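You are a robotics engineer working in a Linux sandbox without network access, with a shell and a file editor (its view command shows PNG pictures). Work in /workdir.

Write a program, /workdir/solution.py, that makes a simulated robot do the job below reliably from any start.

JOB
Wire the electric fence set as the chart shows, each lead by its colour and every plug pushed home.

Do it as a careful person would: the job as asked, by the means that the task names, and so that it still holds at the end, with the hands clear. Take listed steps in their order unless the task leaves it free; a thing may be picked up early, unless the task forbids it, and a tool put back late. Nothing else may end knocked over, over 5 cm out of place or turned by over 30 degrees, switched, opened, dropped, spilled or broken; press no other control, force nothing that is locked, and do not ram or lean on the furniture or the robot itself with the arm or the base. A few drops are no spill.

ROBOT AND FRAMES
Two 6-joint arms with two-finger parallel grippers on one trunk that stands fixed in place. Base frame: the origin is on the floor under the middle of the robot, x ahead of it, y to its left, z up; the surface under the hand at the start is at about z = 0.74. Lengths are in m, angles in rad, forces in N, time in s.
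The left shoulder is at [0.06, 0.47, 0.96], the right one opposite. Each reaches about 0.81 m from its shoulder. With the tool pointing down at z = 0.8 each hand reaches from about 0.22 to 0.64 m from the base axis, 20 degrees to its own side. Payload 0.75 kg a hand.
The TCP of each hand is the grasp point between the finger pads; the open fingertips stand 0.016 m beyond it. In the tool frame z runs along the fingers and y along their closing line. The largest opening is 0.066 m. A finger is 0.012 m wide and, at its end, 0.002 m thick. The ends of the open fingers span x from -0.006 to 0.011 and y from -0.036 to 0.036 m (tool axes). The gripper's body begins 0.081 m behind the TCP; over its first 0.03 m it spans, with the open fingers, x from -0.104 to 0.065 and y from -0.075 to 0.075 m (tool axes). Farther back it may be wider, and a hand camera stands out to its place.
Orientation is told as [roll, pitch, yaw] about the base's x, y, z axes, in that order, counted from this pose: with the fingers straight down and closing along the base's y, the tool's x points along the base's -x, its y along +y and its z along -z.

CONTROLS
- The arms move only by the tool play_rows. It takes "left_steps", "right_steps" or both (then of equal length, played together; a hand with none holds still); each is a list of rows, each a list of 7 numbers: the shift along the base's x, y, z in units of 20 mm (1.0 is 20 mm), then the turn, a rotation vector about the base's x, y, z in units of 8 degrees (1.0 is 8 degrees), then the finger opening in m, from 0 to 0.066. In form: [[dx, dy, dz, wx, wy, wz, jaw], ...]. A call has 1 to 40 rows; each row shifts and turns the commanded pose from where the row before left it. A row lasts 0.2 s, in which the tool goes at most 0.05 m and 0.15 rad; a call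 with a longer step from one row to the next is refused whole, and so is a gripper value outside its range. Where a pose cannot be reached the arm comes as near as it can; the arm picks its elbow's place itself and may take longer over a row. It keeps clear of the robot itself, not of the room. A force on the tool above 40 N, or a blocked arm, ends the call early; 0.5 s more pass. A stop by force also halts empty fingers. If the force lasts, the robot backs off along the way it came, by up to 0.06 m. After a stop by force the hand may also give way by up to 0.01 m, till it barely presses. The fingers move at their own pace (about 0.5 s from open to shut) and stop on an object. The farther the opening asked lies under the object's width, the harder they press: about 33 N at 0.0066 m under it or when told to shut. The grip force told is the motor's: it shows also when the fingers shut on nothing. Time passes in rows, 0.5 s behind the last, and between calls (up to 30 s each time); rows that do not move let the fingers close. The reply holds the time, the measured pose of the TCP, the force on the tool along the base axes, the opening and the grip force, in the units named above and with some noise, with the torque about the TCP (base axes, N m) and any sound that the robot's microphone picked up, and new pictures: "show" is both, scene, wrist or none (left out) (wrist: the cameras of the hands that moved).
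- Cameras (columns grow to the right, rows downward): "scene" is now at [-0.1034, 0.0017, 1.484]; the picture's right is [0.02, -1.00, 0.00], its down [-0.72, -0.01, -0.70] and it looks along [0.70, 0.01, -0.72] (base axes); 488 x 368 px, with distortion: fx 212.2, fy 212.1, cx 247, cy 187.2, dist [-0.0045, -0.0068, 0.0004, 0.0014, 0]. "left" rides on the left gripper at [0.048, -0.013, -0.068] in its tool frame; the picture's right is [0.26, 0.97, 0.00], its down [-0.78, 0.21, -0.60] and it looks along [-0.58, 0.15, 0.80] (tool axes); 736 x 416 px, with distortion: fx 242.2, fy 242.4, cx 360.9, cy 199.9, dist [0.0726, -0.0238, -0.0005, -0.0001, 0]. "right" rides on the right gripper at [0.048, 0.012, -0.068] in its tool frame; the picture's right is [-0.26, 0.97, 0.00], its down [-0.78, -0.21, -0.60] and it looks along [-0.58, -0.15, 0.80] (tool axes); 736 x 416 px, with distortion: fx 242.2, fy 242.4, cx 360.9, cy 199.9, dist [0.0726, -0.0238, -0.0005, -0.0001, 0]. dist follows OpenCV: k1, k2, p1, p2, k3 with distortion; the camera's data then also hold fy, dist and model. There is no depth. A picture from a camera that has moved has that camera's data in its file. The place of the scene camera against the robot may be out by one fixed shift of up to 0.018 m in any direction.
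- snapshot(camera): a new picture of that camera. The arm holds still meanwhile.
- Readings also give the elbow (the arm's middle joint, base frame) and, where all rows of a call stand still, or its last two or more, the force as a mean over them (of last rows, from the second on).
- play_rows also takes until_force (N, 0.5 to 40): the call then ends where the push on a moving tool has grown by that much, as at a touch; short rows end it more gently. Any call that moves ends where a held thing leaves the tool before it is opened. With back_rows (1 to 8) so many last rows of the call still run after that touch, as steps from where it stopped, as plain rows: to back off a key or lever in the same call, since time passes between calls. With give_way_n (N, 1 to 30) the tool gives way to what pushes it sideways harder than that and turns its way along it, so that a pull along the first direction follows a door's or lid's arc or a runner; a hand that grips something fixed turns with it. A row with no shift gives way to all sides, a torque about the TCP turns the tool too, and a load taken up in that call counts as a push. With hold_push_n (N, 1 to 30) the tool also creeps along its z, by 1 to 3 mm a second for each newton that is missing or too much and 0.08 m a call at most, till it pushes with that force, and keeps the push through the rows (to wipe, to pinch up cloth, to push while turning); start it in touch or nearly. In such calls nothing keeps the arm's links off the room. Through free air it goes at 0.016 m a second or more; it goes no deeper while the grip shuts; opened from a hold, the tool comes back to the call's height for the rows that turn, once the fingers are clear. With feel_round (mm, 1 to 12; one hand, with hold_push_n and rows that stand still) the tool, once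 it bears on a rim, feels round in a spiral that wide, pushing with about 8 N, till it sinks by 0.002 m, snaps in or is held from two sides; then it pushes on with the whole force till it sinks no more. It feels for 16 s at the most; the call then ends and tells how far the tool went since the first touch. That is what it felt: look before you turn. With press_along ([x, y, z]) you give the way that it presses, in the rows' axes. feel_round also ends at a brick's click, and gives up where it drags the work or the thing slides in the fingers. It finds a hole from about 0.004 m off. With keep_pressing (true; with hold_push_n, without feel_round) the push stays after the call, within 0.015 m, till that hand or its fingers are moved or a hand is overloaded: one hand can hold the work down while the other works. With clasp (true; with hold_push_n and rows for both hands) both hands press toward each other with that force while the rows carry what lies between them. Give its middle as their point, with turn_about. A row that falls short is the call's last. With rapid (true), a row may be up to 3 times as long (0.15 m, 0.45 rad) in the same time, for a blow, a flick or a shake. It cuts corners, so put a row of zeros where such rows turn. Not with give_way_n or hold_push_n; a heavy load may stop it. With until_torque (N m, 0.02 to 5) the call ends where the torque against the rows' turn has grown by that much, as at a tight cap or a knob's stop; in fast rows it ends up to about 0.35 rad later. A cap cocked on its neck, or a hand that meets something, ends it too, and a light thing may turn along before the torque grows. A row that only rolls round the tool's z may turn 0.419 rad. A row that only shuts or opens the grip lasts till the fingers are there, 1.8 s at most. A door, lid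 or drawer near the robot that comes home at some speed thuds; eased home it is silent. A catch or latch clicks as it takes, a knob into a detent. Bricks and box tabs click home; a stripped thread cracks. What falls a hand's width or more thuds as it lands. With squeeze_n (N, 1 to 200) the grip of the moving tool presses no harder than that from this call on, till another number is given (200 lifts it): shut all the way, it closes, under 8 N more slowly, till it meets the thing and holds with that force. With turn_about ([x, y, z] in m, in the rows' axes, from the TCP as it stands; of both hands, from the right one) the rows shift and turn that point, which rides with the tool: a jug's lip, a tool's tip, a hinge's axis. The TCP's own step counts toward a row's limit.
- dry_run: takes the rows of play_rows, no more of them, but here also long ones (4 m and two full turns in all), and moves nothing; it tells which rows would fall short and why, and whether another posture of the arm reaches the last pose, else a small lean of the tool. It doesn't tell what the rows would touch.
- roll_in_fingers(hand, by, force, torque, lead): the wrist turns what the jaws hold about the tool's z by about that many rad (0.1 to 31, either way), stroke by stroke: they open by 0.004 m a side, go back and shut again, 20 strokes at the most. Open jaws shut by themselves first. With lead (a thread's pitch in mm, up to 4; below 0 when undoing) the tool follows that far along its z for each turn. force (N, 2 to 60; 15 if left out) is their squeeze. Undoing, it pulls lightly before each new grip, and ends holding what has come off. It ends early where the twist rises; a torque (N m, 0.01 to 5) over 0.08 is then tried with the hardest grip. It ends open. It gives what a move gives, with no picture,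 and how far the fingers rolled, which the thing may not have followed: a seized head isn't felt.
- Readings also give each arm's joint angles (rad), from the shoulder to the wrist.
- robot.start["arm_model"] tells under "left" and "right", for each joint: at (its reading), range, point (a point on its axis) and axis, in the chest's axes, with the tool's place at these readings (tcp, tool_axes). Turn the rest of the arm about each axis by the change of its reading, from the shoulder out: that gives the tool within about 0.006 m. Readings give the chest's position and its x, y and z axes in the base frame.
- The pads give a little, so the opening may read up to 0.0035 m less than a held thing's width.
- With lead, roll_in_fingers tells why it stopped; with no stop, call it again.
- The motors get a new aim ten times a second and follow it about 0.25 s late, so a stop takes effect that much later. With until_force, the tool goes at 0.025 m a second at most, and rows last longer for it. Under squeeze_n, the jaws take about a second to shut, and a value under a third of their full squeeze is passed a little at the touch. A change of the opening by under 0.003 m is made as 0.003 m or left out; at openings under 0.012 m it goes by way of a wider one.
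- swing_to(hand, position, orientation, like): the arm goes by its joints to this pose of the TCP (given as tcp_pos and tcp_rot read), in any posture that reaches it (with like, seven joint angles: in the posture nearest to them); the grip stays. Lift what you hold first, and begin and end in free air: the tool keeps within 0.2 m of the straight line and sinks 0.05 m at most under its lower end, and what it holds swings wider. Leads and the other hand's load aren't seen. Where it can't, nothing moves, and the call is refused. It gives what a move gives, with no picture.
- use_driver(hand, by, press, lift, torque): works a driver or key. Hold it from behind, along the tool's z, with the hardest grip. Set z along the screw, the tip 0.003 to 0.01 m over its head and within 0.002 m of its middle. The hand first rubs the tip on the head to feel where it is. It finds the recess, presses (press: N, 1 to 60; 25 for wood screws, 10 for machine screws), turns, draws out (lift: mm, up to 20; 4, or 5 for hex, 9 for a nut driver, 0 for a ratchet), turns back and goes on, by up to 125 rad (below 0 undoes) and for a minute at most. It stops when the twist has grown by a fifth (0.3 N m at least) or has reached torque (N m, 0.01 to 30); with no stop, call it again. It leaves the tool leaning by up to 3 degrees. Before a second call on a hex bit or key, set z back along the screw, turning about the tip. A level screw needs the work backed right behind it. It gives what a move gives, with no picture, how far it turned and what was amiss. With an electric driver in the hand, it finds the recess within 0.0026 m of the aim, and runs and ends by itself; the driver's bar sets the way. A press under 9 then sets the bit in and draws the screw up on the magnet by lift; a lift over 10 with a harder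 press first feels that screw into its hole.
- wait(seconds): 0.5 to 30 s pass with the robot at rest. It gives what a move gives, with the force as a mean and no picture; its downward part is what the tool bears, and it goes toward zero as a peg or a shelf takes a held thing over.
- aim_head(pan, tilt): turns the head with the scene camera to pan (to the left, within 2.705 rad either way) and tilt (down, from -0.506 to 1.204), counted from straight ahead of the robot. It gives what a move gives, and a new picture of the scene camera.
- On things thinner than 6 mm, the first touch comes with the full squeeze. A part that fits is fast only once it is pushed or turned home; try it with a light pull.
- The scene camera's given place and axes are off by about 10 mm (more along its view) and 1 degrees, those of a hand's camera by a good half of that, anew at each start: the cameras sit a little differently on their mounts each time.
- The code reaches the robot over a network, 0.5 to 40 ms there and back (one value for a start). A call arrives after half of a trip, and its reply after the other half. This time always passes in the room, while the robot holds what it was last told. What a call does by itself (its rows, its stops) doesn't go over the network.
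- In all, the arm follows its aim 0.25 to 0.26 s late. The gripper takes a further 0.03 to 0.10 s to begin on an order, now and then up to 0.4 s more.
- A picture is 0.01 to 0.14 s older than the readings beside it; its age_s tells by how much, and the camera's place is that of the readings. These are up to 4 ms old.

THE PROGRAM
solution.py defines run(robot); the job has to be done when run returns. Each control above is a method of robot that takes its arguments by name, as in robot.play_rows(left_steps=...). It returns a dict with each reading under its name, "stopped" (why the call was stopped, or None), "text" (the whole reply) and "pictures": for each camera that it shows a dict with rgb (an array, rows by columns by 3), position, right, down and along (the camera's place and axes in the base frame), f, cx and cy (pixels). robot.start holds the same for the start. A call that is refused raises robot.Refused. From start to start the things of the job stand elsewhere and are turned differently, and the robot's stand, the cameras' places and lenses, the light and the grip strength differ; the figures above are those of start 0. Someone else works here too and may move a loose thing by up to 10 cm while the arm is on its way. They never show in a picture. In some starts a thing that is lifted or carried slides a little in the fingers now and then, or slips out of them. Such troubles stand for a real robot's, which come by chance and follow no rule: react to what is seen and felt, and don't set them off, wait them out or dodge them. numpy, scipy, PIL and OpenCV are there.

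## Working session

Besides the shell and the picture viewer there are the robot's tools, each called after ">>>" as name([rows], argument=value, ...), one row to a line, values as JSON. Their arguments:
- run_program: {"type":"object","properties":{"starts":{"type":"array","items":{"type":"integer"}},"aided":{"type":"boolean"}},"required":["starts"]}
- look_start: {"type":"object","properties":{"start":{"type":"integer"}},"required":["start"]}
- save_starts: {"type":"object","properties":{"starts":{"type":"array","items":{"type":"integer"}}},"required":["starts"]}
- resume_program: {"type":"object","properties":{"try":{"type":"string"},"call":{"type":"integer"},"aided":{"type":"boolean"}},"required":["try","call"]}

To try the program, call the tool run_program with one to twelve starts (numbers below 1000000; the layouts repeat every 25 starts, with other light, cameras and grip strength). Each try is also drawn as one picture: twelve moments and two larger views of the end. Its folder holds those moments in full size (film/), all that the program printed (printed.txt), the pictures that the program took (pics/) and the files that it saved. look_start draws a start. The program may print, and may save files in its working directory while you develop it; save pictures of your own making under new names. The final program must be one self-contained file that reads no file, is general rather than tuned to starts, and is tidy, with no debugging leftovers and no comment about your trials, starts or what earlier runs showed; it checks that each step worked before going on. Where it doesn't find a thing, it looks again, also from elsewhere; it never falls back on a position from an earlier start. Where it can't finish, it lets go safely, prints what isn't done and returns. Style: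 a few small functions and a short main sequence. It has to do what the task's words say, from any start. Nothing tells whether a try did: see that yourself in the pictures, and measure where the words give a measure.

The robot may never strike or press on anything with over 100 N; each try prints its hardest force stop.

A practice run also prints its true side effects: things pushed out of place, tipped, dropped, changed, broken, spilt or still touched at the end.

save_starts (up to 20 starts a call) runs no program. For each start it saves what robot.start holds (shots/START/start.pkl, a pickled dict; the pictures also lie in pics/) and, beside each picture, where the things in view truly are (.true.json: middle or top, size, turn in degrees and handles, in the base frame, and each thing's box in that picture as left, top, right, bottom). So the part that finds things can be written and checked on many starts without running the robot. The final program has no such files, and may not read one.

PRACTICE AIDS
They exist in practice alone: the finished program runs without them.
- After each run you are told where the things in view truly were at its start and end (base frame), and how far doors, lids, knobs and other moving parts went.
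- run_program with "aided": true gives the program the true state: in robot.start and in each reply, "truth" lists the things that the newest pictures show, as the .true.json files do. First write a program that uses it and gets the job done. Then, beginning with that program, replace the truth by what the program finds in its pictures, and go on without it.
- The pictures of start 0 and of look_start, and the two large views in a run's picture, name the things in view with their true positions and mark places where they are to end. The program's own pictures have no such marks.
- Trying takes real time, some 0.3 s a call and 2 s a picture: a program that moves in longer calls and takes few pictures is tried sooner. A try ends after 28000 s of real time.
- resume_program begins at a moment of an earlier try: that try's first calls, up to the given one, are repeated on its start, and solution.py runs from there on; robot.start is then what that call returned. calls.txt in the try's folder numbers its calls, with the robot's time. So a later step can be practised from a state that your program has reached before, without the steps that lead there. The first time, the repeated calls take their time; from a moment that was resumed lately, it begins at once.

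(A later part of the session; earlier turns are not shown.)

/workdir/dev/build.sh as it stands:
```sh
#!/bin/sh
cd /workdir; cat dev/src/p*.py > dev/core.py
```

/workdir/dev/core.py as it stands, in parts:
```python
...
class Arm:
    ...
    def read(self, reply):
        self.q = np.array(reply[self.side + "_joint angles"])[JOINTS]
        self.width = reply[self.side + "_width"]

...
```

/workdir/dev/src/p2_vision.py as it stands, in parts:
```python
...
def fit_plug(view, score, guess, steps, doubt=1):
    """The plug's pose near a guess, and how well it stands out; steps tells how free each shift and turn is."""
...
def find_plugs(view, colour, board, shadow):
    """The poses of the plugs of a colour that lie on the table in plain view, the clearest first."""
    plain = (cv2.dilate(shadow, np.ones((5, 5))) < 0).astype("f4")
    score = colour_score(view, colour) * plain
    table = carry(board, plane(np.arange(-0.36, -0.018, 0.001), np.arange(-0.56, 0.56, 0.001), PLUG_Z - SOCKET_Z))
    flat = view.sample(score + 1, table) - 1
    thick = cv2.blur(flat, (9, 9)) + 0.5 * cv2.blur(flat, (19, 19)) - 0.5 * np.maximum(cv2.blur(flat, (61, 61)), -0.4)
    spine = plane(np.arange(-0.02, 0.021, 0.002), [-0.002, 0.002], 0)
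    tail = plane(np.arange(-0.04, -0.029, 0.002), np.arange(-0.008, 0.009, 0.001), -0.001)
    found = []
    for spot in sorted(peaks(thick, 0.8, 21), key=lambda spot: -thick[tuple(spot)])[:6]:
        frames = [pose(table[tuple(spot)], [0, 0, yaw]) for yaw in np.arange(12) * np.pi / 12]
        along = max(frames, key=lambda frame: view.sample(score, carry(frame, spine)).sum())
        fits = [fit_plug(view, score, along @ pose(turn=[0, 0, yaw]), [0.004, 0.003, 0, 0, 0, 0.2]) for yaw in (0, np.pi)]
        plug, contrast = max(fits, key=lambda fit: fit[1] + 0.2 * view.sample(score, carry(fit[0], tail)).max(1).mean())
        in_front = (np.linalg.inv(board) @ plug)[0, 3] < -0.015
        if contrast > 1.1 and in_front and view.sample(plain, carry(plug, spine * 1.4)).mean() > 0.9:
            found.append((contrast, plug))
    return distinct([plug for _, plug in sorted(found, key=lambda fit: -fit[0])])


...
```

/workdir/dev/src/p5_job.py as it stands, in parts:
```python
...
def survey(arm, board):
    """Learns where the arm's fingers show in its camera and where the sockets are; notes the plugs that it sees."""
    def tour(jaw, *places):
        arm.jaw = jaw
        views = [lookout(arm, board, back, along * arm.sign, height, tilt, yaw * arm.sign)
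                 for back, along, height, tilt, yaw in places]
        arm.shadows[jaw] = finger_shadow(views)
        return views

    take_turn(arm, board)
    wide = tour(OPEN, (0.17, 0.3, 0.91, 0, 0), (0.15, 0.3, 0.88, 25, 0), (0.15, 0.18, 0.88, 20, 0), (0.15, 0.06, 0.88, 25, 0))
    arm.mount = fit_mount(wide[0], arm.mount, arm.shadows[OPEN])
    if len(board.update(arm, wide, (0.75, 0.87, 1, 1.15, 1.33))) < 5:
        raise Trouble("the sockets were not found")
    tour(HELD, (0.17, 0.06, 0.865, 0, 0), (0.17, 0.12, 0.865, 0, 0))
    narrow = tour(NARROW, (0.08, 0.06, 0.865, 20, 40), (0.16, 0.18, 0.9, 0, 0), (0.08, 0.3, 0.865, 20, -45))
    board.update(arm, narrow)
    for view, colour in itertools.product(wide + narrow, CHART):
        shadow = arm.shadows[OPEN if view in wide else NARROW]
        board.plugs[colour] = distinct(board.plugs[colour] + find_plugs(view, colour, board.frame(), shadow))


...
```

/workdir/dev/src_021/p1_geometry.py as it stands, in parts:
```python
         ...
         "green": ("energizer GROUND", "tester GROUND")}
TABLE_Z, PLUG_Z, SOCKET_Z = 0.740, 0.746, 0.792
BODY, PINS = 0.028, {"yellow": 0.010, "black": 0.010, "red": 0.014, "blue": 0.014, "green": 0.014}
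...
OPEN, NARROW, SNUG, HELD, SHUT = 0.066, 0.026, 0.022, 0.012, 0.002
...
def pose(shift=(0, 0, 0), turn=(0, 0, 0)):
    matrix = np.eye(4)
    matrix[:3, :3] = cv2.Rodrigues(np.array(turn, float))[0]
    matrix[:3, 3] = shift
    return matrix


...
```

```bash
cd /workdir; cat dev/src/p3_arm.py dev/src/p4_board.py; cat dev/wrap.py; cat solution.py; cat dev/solution_wrap.py
```

```text
# ---------------------------------------------------------------- the arms

class Arm:
    """One arm. Its poses are true ones: the readings, mended by the errors that the pictures have shown."""

    def __init__(self, robot, side):
        model, chest = robot.start["arm_model"][side], np.array(robot.start["chest position"])
        self.robot, self.side, self.sign = robot, side, 1 if side == "left" else -1
        self.zero, self.axes = np.array(model["at"])[JOINTS], np.array(model["axis"])[JOINTS]
        self.pivots = np.array(model["point"])[JOINTS] + chest
        self.rest = pose(model["tcp"] + chest, Rotation.from_matrix(np.transpose(model["tool_axes"])).as_rotvec())
        self.read(robot.start)
        self.command, self.jaw, self.error, self.heard = self.rest, OPEN, np.zeros(15), ""
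        self.sag, self.friction, self.shadows = SAG.copy(), FRICTION.copy(), {}
        self.told_mount = np.linalg.inv(self.chain(self.q)[0]) @ View(robot.start["pictures"][side]).camera
        self.mount = self.told_mount

    def read(self, reply):
        self.q = np.array(reply[self.side + "_joint angles"])[JOINTS]
        self.width = reply[self.side + "_width"]

    def call(self, control, **arguments):
        try:
            reply = getattr(self.robot, control)(**arguments)
        except self.robot.Refused as refusal:
            raise Trouble(refusal) from None
        self.read(reply)
        self.heard += str(reply.get("heard", ""))
        return reply

    def chain(self, q):
        """The tool's pose and its Jacobian by the arm's model."""
        frame, axes, pivots = np.eye(4), [], []
        for axis, pivot, angle in zip(self.axes, self.pivots, q - self.zero):
            axes.append(frame[:3, :3] @ axis)
            pivots.append(carry(frame, pivot))
            frame = frame @ pose(pivot, axis * angle) @ pose(-pivot)
        frame = frame @ self.rest
        return frame, np.r_[np.cross(axes, frame[:3, 3] - pivots).T, np.transpose(axes)]

    def tool(self, q=None, error=None):
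        q, error = self.q if q is None else q, self.error if error is None else error
        return pose(error[6:9]) @ self.chain(q + error[:6])[0] @ pose(error[9:12], error[12:])

    def look(self):
        """A new picture with its camera's true pose; the told pose is finer than the joint readings."""
        view = View(self.robot.snapshot(camera=self.side)["pictures"][self.side])
        frame, jacobian = self.chain(self.q)
        miss = gap(frame, view.camera @ np.linalg.inv(self.told_mount))
        view.q = self.q + np.linalg.solve(jacobian.T @ jacobian + 1e-4 * np.eye(6), jacobian.T @ miss)
        view.camera = self.tool(view.q) @ self.mount
        return view

    def solve(self, target, spare=0.0):
        """The joint angles for a pose, or None where they come too near their limits."""
        x, y, _ = carry(target, np.array([0, 0, -0.2])) - self.pivots[0]
        q = np.array([-self.sign * np.arctan2(y, x), 0.5, 1.4, 0, 1.0, 0])
        q[5] = self.sign * gap(self.tool(q), target)[5]
        for _ in range(40):
            miss, jacobian = gap(self.tool(q), target), self.chain(q + self.error[:6])[1]
            step = np.linalg.solve(jacobian.T @ jacobian + 1e-5 * np.eye(6), jacobian.T @ miss)
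            q += step / max(1, 2 * np.abs(step).max())
            if q[4] + self.error[4] < 0:
                q[3:] = q[3] + np.pi, -q[4] - 2 * self.error[4], q[5] + np.pi
            if np.abs(miss).max() < 2e-5:
                q = (q + np.pi) % (2 * np.pi) - np.pi
                return q if np.all((q > LOWEST + spare) & (q < HIGHEST - spare)) else None
        return None

    def reaches(self, *targets):
        return all(self.solve(target, 0.04) is not None for target in targets)

    def goal(self, target):
        q = self.solve(target)
        if q is None:
            raise Trouble("a pose is out of reach")
        return q

    def path(self, goal, stride):
        """Joint angles that take the fingers straight to a goal while the wrist turns evenly."""
        start, end = self.tool()[:3, 3], self.tool(goal)[:3, 3]
        count = int(max(np.linalg.norm(end - start) / stride, np.abs(goal - self.q).sum() / 0.13)) + 1
        way = np.linspace(self.q, goal, count + 1)
        for q, point in zip(way, np.linspace(start, end, count + 1)):
            for _ in range(3):
                q[:3] += np.linalg.solve(self.chain(q)[1][:3, :3], point - self.tool(q)[:3, 3])
        return way

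    def play(self, aims):
        frames, rows = [self.command] + [self.chain(aim)[0] for aim in aims], []
        for shift in itertools.starmap(gap, zip(frames, frames[1:])):
            parts = int(max(np.linalg.norm(shift[:3]) / 0.048, np.linalg.norm(shift[3:]) / 0.145)) + 1
            rows += [[*(shift / parts / ROW).tolist(), self.jaw]] * parts
        for first in range(0, len(rows), 40):
            reply = self.call("play_rows", **{self.side + "_steps": rows[first:first + 40]})
            if reply["stopped"] or "out of reach" in reply["text"]:
                self.command = self.chain(self.q + SAG)[0]
                raise Trouble(reply["stopped"] or "a pose is out of reach")
        self.command = frames[-1]

    def go(self, goal, stride, load=None):
        """Goes to joint angles, aiming past the joints' sag and friction.

        In free air it learns these; in touch it takes a load to add to the aims."""
        way = self.path(goal, stride)
        heading = np.sign(np.diff(way, axis=0)) * (np.ptp(way, axis=0) > 0.001)
        aims = way[1:] + self.sag + heading * self.friction
        if load is not None:
            return self.play(aims + load)
        self.play([*aims, aims[-1], goal + self.sag])
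        miss = np.clip(goal - self.q, -0.012, 0.012) * np.abs(heading[-1])
        self.sag += 0.4 * miss
        self.friction = np.clip(self.friction + 0.1 * heading[-1] * miss, 0.4 * FRICTION, 1.2 * FRICTION)

    def move(self, target, stride=0.03, load=None):
        self.go(self.goal(target), stride, load)

    def haul(self, target):
        """Carries a plug in short stages, so that a cord that has caught is felt before it is strained."""
        way = self.path(self.goal(target), 0.012)
        for q in [*way[3:-1:3], way[-1]]:
            self.go(q, 0.015)
            if distance(self.tool(), self.tool(q)) > 0.011:
                raise Trouble("a cord holds the hand back")

    def hop(self, target):
        """Goes to a pose, by way of a safe height unless it is near."""
        step = self.haul if self.jaw == 0 else self.move
        if distance(self.tool(), target) > 0.04:
            for frame in (self.tool(), target):
                raised = pose([0, 0, TRAVEL_Z - frame[2, 3]]) @ frame
                if frame[2, 3] < TRAVEL_Z - 0.015 and self.solve(raised) is not None:
                    step(raised)
        step(target)

    def load(self, point, force):
        """The load for a push at a point. What the waist cannot give comes from pressing outward from it."""
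        jacobian = self.chain(self.q)[1]
        levers = jacobian[:3].T + np.cross(jacobian[3:].T, point - self.tool()[:3, 3])
        excess = levers[0] @ force - np.clip(levers[0] @ force, -WAIST_TORQUE, WAIST_TORQUE)
        return levers @ (force - [0, excess / levers[0, 1], 0]) / STIFFNESS

    def sway(self, target, point, force):
        """Stands in a pose and pushes at a point. The push sways, so that neither the joints nor the work stick."""
        aim, aims = self.goal(target) + self.sag, []
        for last, sway in zip(SWAY, SWAY[1:]):
            heading = np.sign(self.load(point, (sway - last) * [0, 0.3, 1]))
            aims += [aim + self.load(point, force + sway) + heading * self.friction] * 2
        self.play(aims)

    def grip(self, jaw):
        self.jaw = jaw
        self.play([self.q + self.sag] * 3)

    def is_parked(self):
        return distance(self.tool(), pose([0.33, 0.47 * self.sign, 1.0])) < 0.05

    def park(self):
        """Takes the hand up and to its own side."""
        place = [0.33, 0.47 * self.sign, 1.0]
        if not self.is_parked():
            if self.tool()[2, 3] < 0.94:
                self.hop(pose([0.33, np.clip(self.tool()[1, 3] * self.sign, 0.1, 0.47) * self.sign, 0.96]) @ DOWN)
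            self.call("swing_to", hand=self.side, position=place, orientation=[0, 0, 0])
            self.command = pose(place) @ DOWN


class Board:
    """The pose of the row of devices and both arms' errors, filtered from the sockets that the hands see."""

    def __init__(self, arms, place):
        spread = np.r_[0.02, 0.005, 0.005, [0.045] * 3, [0.003] * 3, [0.002] * 3, [0.008] * 3]
        self.arms, self.state = arms, np.r_[place, 0, np.zeros(30)]
        self.plugs, self.started, self.wired = {colour: [] for colour in CHART}, set(), set()
        self.cover = np.diag(np.r_[0.035, 0.015, 0.01, spread, spread] ** 2)

    def frame(self, state=None):
        x, y, yaw = (self.state if state is None else state)[:3]
        return pose([x, y, SOCKET_Z], [0, 0, yaw])

    def socket(self, name):
        return self.frame() @ pose([0, SOCKETS[name], 0])

    def local(self, frame):
        """A pose's place before and along the row, and its heading."""
        return gap(np.eye(4), np.linalg.inv(self.frame()) @ frame)[[0, 1, 5]]

    def lying(self, x, y, yaw=0.0):
        return self.frame() @ pose([x, y, PLUG_Z - SOCKET_Z], [0, 0, yaw])

    def moved(self, colour, plug, *place):
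        """Notes that a plug has left its place on the table, for another one if that is given."""
        self.plugs[colour] = [*place, *(other for other in self.plugs[colour] if other is not plug)]

    def is_clear(self, tool):
        """Whether the gripper keeps off the devices, and off the plugs in them, in this pose."""
        row, wired = np.arange(-0.46, 0.46, 0.008), [SOCKETS[name] for name in self.wired]
        walls = [(0.06, row, 0.1), (0, row, 0.07), (-0.015, row, -0.04), (-0.022, wired, 0.006), (-0.036, wired, 0.004)]
        solid = np.concatenate([plane(x, ys, np.linspace(-0.05, top, 12)).reshape(-1, 3) for x, ys, top in walls])
        x, y, z = carry(np.linalg.inv(tool) @ self.frame(), solid).T
        fingers = (z < 0.02) & (abs(x - 0.003) < 0.016 - 0.37 * z) & (abs(y) < 0.023 - 0.37 * z)
        rail = (z < -0.066) & (abs(x) < 0.036) & (abs(y) < 0.081)
        housing = (z < -0.075) & (abs(x + 0.02) < 0.09) & (abs(y) < 0.042)
        return not np.any(fingers | rail | housing)

    def span(self, arm):
        first = 3 + 15 * self.arms.index(arm)
        return slice(first, first + 15)

    def predict(self, arm, view):
        """The sockets' pixels in a view, and how they change with the state."""
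        def pixels(state):
            camera = arm.tool(view.q, state[self.span(arm)]) @ arm.mount
            return view.project(carry(self.frame(state), plane(0, list(SOCKETS.values()), 0)), camera)
        now = pixels(self.state)
        return now, np.stack([(pixels(self.state + step) - now) * 1e5 for step in np.eye(33) * 1e-5], -1)

    def update(self, arm, views, scales=(1.0,)):
        """Takes in the rings that the views show; returns the names of their sockets."""
        for view in views:
            view.camera = arm.tool(view.q) @ arm.mount
        rings = [(n, ring) for n, view in enumerate(views) for ring in find_rings(view, self.frame(), scales)]
        joints = np.arange(6) + self.span(arm).start
        self.cover[joints, joints] += 0.001 ** 2
        before, gain, slope = self.state, np.zeros((33, 0)), np.zeros((0, 33))
        for slack in (0.05, 0.01, 0.0):
            pixels, slopes = zip(*[self.predict(arm, view) for view in views])

            def surprise(pairs):
                slope = np.reshape([slopes[n][k] for n, k, _ in pairs], (-1, 33))
                miss = np.ravel([ring - pixels[n][k] for n, k, ring in pairs])
                noise = np.eye(len(miss)) * (0.4 + slack * np.abs(miss).max(initial=0)) ** 2
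                return miss + slope @ (self.state - before), slope, slope @ self.cover @ slope.T + noise

            def cost(pairs):
                miss, _, spread = surprise(pairs)
                return miss @ np.linalg.solve(spread, miss) + np.linalg.slogdet(spread)[1] - 22 * len(pairs)

            guesses = [[]]
            for n, ring in rings:
                near = np.flatnonzero(np.linalg.norm(pixels[n] - ring, axis=1) < 140)
                guesses = sorted(guesses + [guess + [(n, k, ring)] for guess in guesses for k in near], key=cost)[:20]
            miss, slope, spread = surprise(guesses[0])
            gain = self.cover @ slope.T @ np.linalg.inv(spread)
            self.state = before + gain @ miss
        self.cover = self.cover - gain @ slope @ self.cover
        for each in self.arms:
            each.error = self.state[self.span(each)]
        for view in views:
            view.camera = arm.tool(view.q) @ arm.mount
        return [list(SOCKETS)[k] for _, k, _ in guesses[0]]
"""dev wrapper: logs calls and the core's steps"""
import sys;sys.path.insert(0,'/workdir/dev')
import core,pickle,numpy as np,time,traceback,copy,shutil
from core import gap,pose
LOG=[];S=dict(pick='',n=0,t=0,truth=None,board=None,F=[],r=None)
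def out(*a): print('%d|%.0f'%(S['n'],S['t']),*a)
def mm(x,d=1): return '['+' '.join('%.*f'%(d,v*1e3) for v in np.ravel(x))+']'
def pp(P): return '(%.0f %.0f %.0f)'%tuple(S['board'].local(P)*[1e3,1e3,57.3])
class Proxy:
    def __init__(s,r): s.r=r;s.start=r.start;s.Refused=r.Refused;LOG.append(dict(k='start',r=r.start))
    def __getattr__(s,name):
        f=getattr(s.r,name)
        def call(**kw):
            S['n']+=1;r=f(**kw);S['t']=r.get('time',S['t']);S['r']=r
            if r.get('truth') and r.get('pictures'):S['truth']=r['truth']
            if r.get('heard') or r.get('stopped'): r.get('heard')=='snap' and not r.get('stopped') or out('   *',r.get('heard') or '',(r.get('stopped') or '').split('):')[-1].split(';')[0].split('(')[0][-24:])
            LOG.append(dict(k='call',n=S['n'],name=name,kw=kw,r={k:v for k,v in r.items() if k!='pictures' or name=='aim_head'}))
            return r
        return call
def hook(owner,name,after=None,before=None):
    f=getattr(owner,name,None)
    if f is None: print('no hook',name);return
    def g(*a,**k):
        if before: before(*a,**k)
        r=f(*a,**k)
        if after: after(r,*a,**k)
        return r
    setattr(owner,name,g)
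def rec(k,**kw): LOG.append(dict(k=k,n=S['n'],**kw))
def on_look(v,arm): v.n=S['n'];v.side=arm.side;v.truth=S['truth'];rec('view',view=v)
def on_update(r,b,arm,views,*a,**k):
    S['board']=b;rec('update',names=r,state=b.state.copy(),sd=np.sqrt(np.diag(b.cover)),side=arm.side,views=[v.n for v in views])
    if set(r)&b.wired: out('  RING at wired',set(r)&b.wired)
def on_go(r,arm,goal,stride=0,load=None):
    rec('move',side=arm.side,target=arm.tool(goal),tool=arm.tool(),push=None if load is None else np.zeros(6),q=arm.q,sag=arm.sag.copy(),fr=arm.friction.copy(),w=arm.width,jaw=arm.jaw)
def on_bear(r,arm,target,point,force):
    rec('move',side=arm.side,target=target,tool=arm.tool(),push=force,q=arm.q,sag=arm.sag.copy(),fr=arm.friction.copy(),w=arm.width,jaw=arm.jaw)
def on_find(r,view,colour,board,*a): rec('find',view=view.n,colour=colour,plugs=r,board=board)
def on_survey(r,arm,b):
    rec('survey',side=arm.side,mount=arm.mount,shadow=arm.shadows[core.HELD],shadows=arm.shadows);out('survey',arm.side,mm(b.state[:3]),'mount',mm(arm.mount[:3,3]-arm.told_mount[:3,3]))
def on_search(r,b,colour,*a): out(colour,*[pp(p) for p in r])
def on_hover(r,arm,b,colour,plug,grip,*a): S['pick']='%s %s t%.0f'%(arm.side[0],pp(r),np.degrees(np.arccos(-grip[2,2])));rec('pick',side=arm.side,colour=colour,plug=r,grip=grip)
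def pre_grasp(arm,tool): S['g']=tool
def on_grasp(r,arm,tool): out('  grasp',S['pick'],'w%.1f dz%.1f'%(arm.width*1e3,(arm.tool()[2,3]-tool[2,3])*1e3));S['pick']='AGAIN'
def on_detour(r,*a): out('  DETOUR',r[0].side[0],'grip',mm(r[1][:3,3],0),np.degrees(gap(core.DOWN,r[1])[3:]).round(),'to',pp(r[2]))
def on_held(g,arm,board,colour,name,grip,*a):
    V=[e['view'] for e in LOG if e['k']=='view'][-2:];view=V[1]
    rec('held',view=view.n,views=[v.n for v in V],colour=colour,grip=g,prior=grip,tool=arm.tool(view.q),name=name);S['held']='%s %s %.0f'%(name,mm(g[:3,3]),np.degrees(np.arcsin(g[0,2])));S['F']=[]
    if not core.is_sound(g): out('   UNSOUND',S['held'])
def pre_press(arm,socket,hold,force): S['F'].append([force,np.full(3,np.nan),0])
def on_press(t,arm,socket,hold,force,*a):
    S['F'][-1][1:]=t,np.linalg.norm(S['r'][arm.side+'_wrist_force']);rec('press',force=force,tip=t,socket=socket,hold=hold,side=arm.side)
def trace(): s=' '.join('%.0f:%.1f'%(f,t[0]*1e3) for f,t,F in S['F'])+' '+mm(S['F'][-1][1][1:]);S['F']=[];return s
def on_feel(r,arm,socket,hold): out('  ',S['held'],'r%.0f'%np.degrees(np.arcsin(socket[2,1])),'touch',trace());S['socket']=socket
def on_start(r,arm,spot,hold):
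    if r is None: out('   MISS',mm((np.linalg.inv(S['socket'])@spot)[1:3,3],0),trace())
    else: S['in']='bore '+mm((np.linalg.inv(S['socket'])@r)[1:3,3])+' '+trace().split(' [')[0]+' |'
def on_push(r,*a): rec('push',ok=r,F=list(S['F']));F=max(f[2] for f in S['F']);out('   OK' if r else '   stuck',S.get('in',''),trace(),'F%.0f'%F);S['in']=''
hook(core.Arm,'look',on_look);hook(core.Board,'update',on_update);hook(core.Arm,'go',on_go);hook(core.Arm,'sway',on_bear);hook(core,'find_plugs',on_find)
hook(core,'survey',on_survey);hook(core,'search',on_search);hook(core,'hover',on_hover);hook(core,'grasp',on_grasp,pre_grasp);hook(core,'measure_hold',on_held);hook(core,'push_home',on_push)
hook(core,'press',on_press,pre_press);hook(core,'wiggle',on_press,pre_press);hook(core,'tug',lambda r,*a:out('  tug done'),lambda b,c,p:(out('  TUG',pp(p)),S.update(pick='cord')));hook(core,'finish',None,lambda b,c,n:out('  FINISH',n));hook(core,'feel_hold',on_feel);hook(core,'start_pin',on_start);hook(core,'detour',on_detour)
def force_tugs():
    f=core.wire
    def g(b,colour):
        names=[n for n in core.CHART[colour] if n not in b.wired]
        if names:
            try: core.advance(b,colour,names,2)
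            except core.Trouble as t:
                print('tug lead:',t)
                for a in b.arms: core.recover(a,b)
        f(b,colour)
    core.wire=g
def run(robot,main=None):
    shutil.copy(core.__file__,'core_used.py');t=time.time();so=sys.stdout;sys.stdout=open('log.txt','w',1)
    try: (main or core.run)(Proxy(robot))
    except Exception: traceback.print_exc(file=sys.stdout)
    out('real %.0f s'%(time.time()-t));pickle.dump(LOG,open('log.pkl','wb'));sys.stdout=so
    print('wired',len(S['board'].wired))
import sys;sys.path.insert(0,'/workdir/dev')
from wrap import run,force_tugs
force_tugs()
import sys;sys.path.insert(0,'/workdir/dev')
from wrap import run
```

```bash
cd /workdir; grep -E -A3 "TUG" runs/024_start8/log.txt | cut -c1-130 | head -70; echo; tail -5 runs/024_start8/log.txt; tail -5 runs/024_start10/log.txt
```

```text
43|103   TUG (-146 120 -9)
53|118   grasp cord w2.9 dz0.9
57|124   tug done
62|131 yellow (-119 119 -15) (-163 28 -12)
--
123|221   TUG (-172 67 -80)
132|237   grasp cord w2.6 dz0.8
138|245   tug done
141|252 yellow (-184 141 -83)
--
204|346   TUG (-149 191 -5)
213|359   grasp cord w2.4 dz-0.5
217|364   tug done
220|368 black (-137 286 -14) (-121 188 -14)
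--
273|442   TUG (-123 287 48)
282|457   grasp cord w1.9 dz0.4
287|464   tug done
296|478 black (-211 213 101)
--
361|578   TUG (-90 -172 1)
370|591   grasp cord w2.4 dz0.6
374|596   tug done
377|601 red (-115 -172 1) (-112 -84 3)
--
439|688   TUG (-93 -62 32)
448|701   grasp cord w2.4 dz0.4
454|709   tug done
457|714 red (-187 -113 76)
--
522|811   TUG (-62 -115 8)
531|824   grasp cord w2.2 dz0.6
536|831   tug done
539|835 blue (-111 -38 6) (-116 -125 6)
--
606|928   TUG (-141 -84 63)
615|943   grasp cord w2.4 dz0.1
621|951   tug done
624|959 blue (-166 -152 71)
--
713|1109   TUG (-112 -287 1)
726|1128   grasp cord w2.4 dz1.2
730|1134   tug done
737|1148 green (-115 -289 -0) (-111 108 4)
--
808|1267   TUG (-113 99 43)
817|1281   grasp cord w2.4 dz-1.5
823|1289   tug done
826|1296 green (-147 51 45)

826|1296 green (-147 51 45)
836|1315   grasp r (-146 51 45) t30 w12.0 dz0.6
871|1360    energizer GROUND [-6.2 0.2 13.3] 30 r15 touch 2:0.9 2:1.3 [1.5 -1.0]
884|1378    OK bore [-0.5 -1.2] 4:1.8 6:4.2 | 6:7.4 8:9.6 10:10.4 12:14.4 0:13.4 [-0.9 -0.7] F29
901|1418 real 2325 s
923|1408    MISS [0 0] 4:0.5 6:0.3 [-3.0 1.3]
935|1426    stuck bore [0.2 -1.7] 4:2.6 6:2.9 7:4.6 | 6:6.3 8:8.2 10:9.4 12:11.3 14:11.9 0:11.8 [-0.3 0.1] F24
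938|1429   grasp AGAIN w11.9 dz-1.5
941|1432    OK  6:9.1 8:10.6 0:10.2 [-0.6 -0.3] F24
958|1472 real 2504 s
```

```bash
cd /workdir; cp -r dev/src dev/src_024; sh dev/build.sh; awk 'length>120 {print FILENAME": "FNR": "length}' dev/src/*.py; python3 -m pyflakes dev/core.py 2>&1 | head; python3 - <<'E'
import re,ast
s=open('/workdir/dev/core.py').read()
t=ast.parse(s)
names=[]
for n in ast.walk(t):
    if isinstance(n,(ast.FunctionDef,ast.ClassDef)): names.append(n.name)
for n in t.body:
    if isinstance(n,ast.Assign):
        for m in ast.walk(n.targets[0]):
            if isinstance(m,ast.Name): names.append(m.id)
for n in names:
    c=len(re.findall(r'\b'+n+r'\b',s))
    if c<3: print(n,c,end='; ')
print()
for n in ast.walk(t):
    if isinstance(n,ast.FunctionDef) and n.end_lineno-n.lineno>20: print(n.name,n.end_lineno-n.lineno+1)
E
nproc; df -h /workdir | tail -1; du -sh runs
```

```text
dev/src/p2_vision.py: 131: 122
dev/src/p5_job.py: 39: 126
python3.13: No module named pyflakes
finger_shadow 2; fit_mount 2; find_rings 2; plug_parts 2; follow_cord 2; locate_board 2; Board 2; survey 2; search 2; pairings 2; choose 2; detour 2; recover 2; measure_hold 2; is_sound 2; wiggle 2; feel_hold 2; start_pin 2; plug_in 2; deliver 2; finish 2; lay_better 2; tug 2; advance 2; inspect 2; find_board 2; run 1; loss 2; is_clear 2; predict 2; TABLE_Z 1; WOOD 2; SHUT 2; FINGER 2; ROW 2; LOWEST 2; HIGHEST 2; STIFFNESS 2; 
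fit_outline 27
find_rings 22
plug_in 25
update 34
2
/dev/vda        252G  6.4G   75G   8% /
4.7G	runs
```

```bash
cd /workdir; cat dev/ed.py; cat dev/build.sh; python3 - <<'E'
import re
def sub(p,a,b):
    s=open(p).read(); assert s.count(a)==1,(p,a,s.count(a)); open(p,'w').write(s.replace(a,b))
sub('dev/src/p1_geometry.py','TABLE_Z, PLUG_Z, SOCKET_Z = 0.740, 0.746, 0.792','PLUG_Z, SOCKET_Z = 0.746, 0.792')
sub('dev/src/p2_vision.py','''        fits = [fit_plug(view, score, along @ pose(turn=[0, 0, yaw]), [0.004, 0.003, 0, 0, 0, 0.2]) for yaw in (0, np.pi)]
''','''        fits = [fit_plug(view, score, along @ pose(turn=[0, 0, yaw]), [0.004, 0.003, 0, 0, 0, 0.2])
                for yaw in (0, np.pi)]
''')
sub('dev/src/p5_job.py','''    wide = tour(OPEN, (0.17, 0.3, 0.91, 0, 0), (0.15, 0.3, 0.88, 25, 0), (0.15, 0.18, 0.88, 20, 0), (0.15, 0.06, 0.88, 25, 0))
''','''    wide = tour(OPEN, (0.17, 0.3, 0.91, 0, 0), (0.15, 0.3, 0.88, 25, 0), (0.15, 0.18, 0.88, 20, 0),
                (0.15, 0.06, 0.88, 25, 0))
''')
E
sh dev/build.sh; cp dev/solution_wrap.py solution.py; cat solution.py; cd dev; python3 -c "import wrap"
```

```text
def sub(fn,a,b,cnt=1):
    s=open(fn).read();assert s.count(a)>=1,(fn,a);open(fn,'w').write(s.replace(a,b) if cnt==0 else s.replace(a,b,cnt))
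def between(fn,a,b,new):
    s=open(fn).read();i=s.index(a);j=s.index(b,i);open(fn,'w').write(s[:i]+new+s[j:])
p1,p2,p3,p4,p5=['/workdir/dev/src/'+n for n in ('p1_geometry.py','p2_vision.py','p3_arm.py','p4_board.py','p5_job.py')]
#!/bin/sh
cd /workdir; cat dev/src/p*.py > dev/core.py
import sys;sys.path.insert(0,'/workdir/dev')
from wrap import run
```

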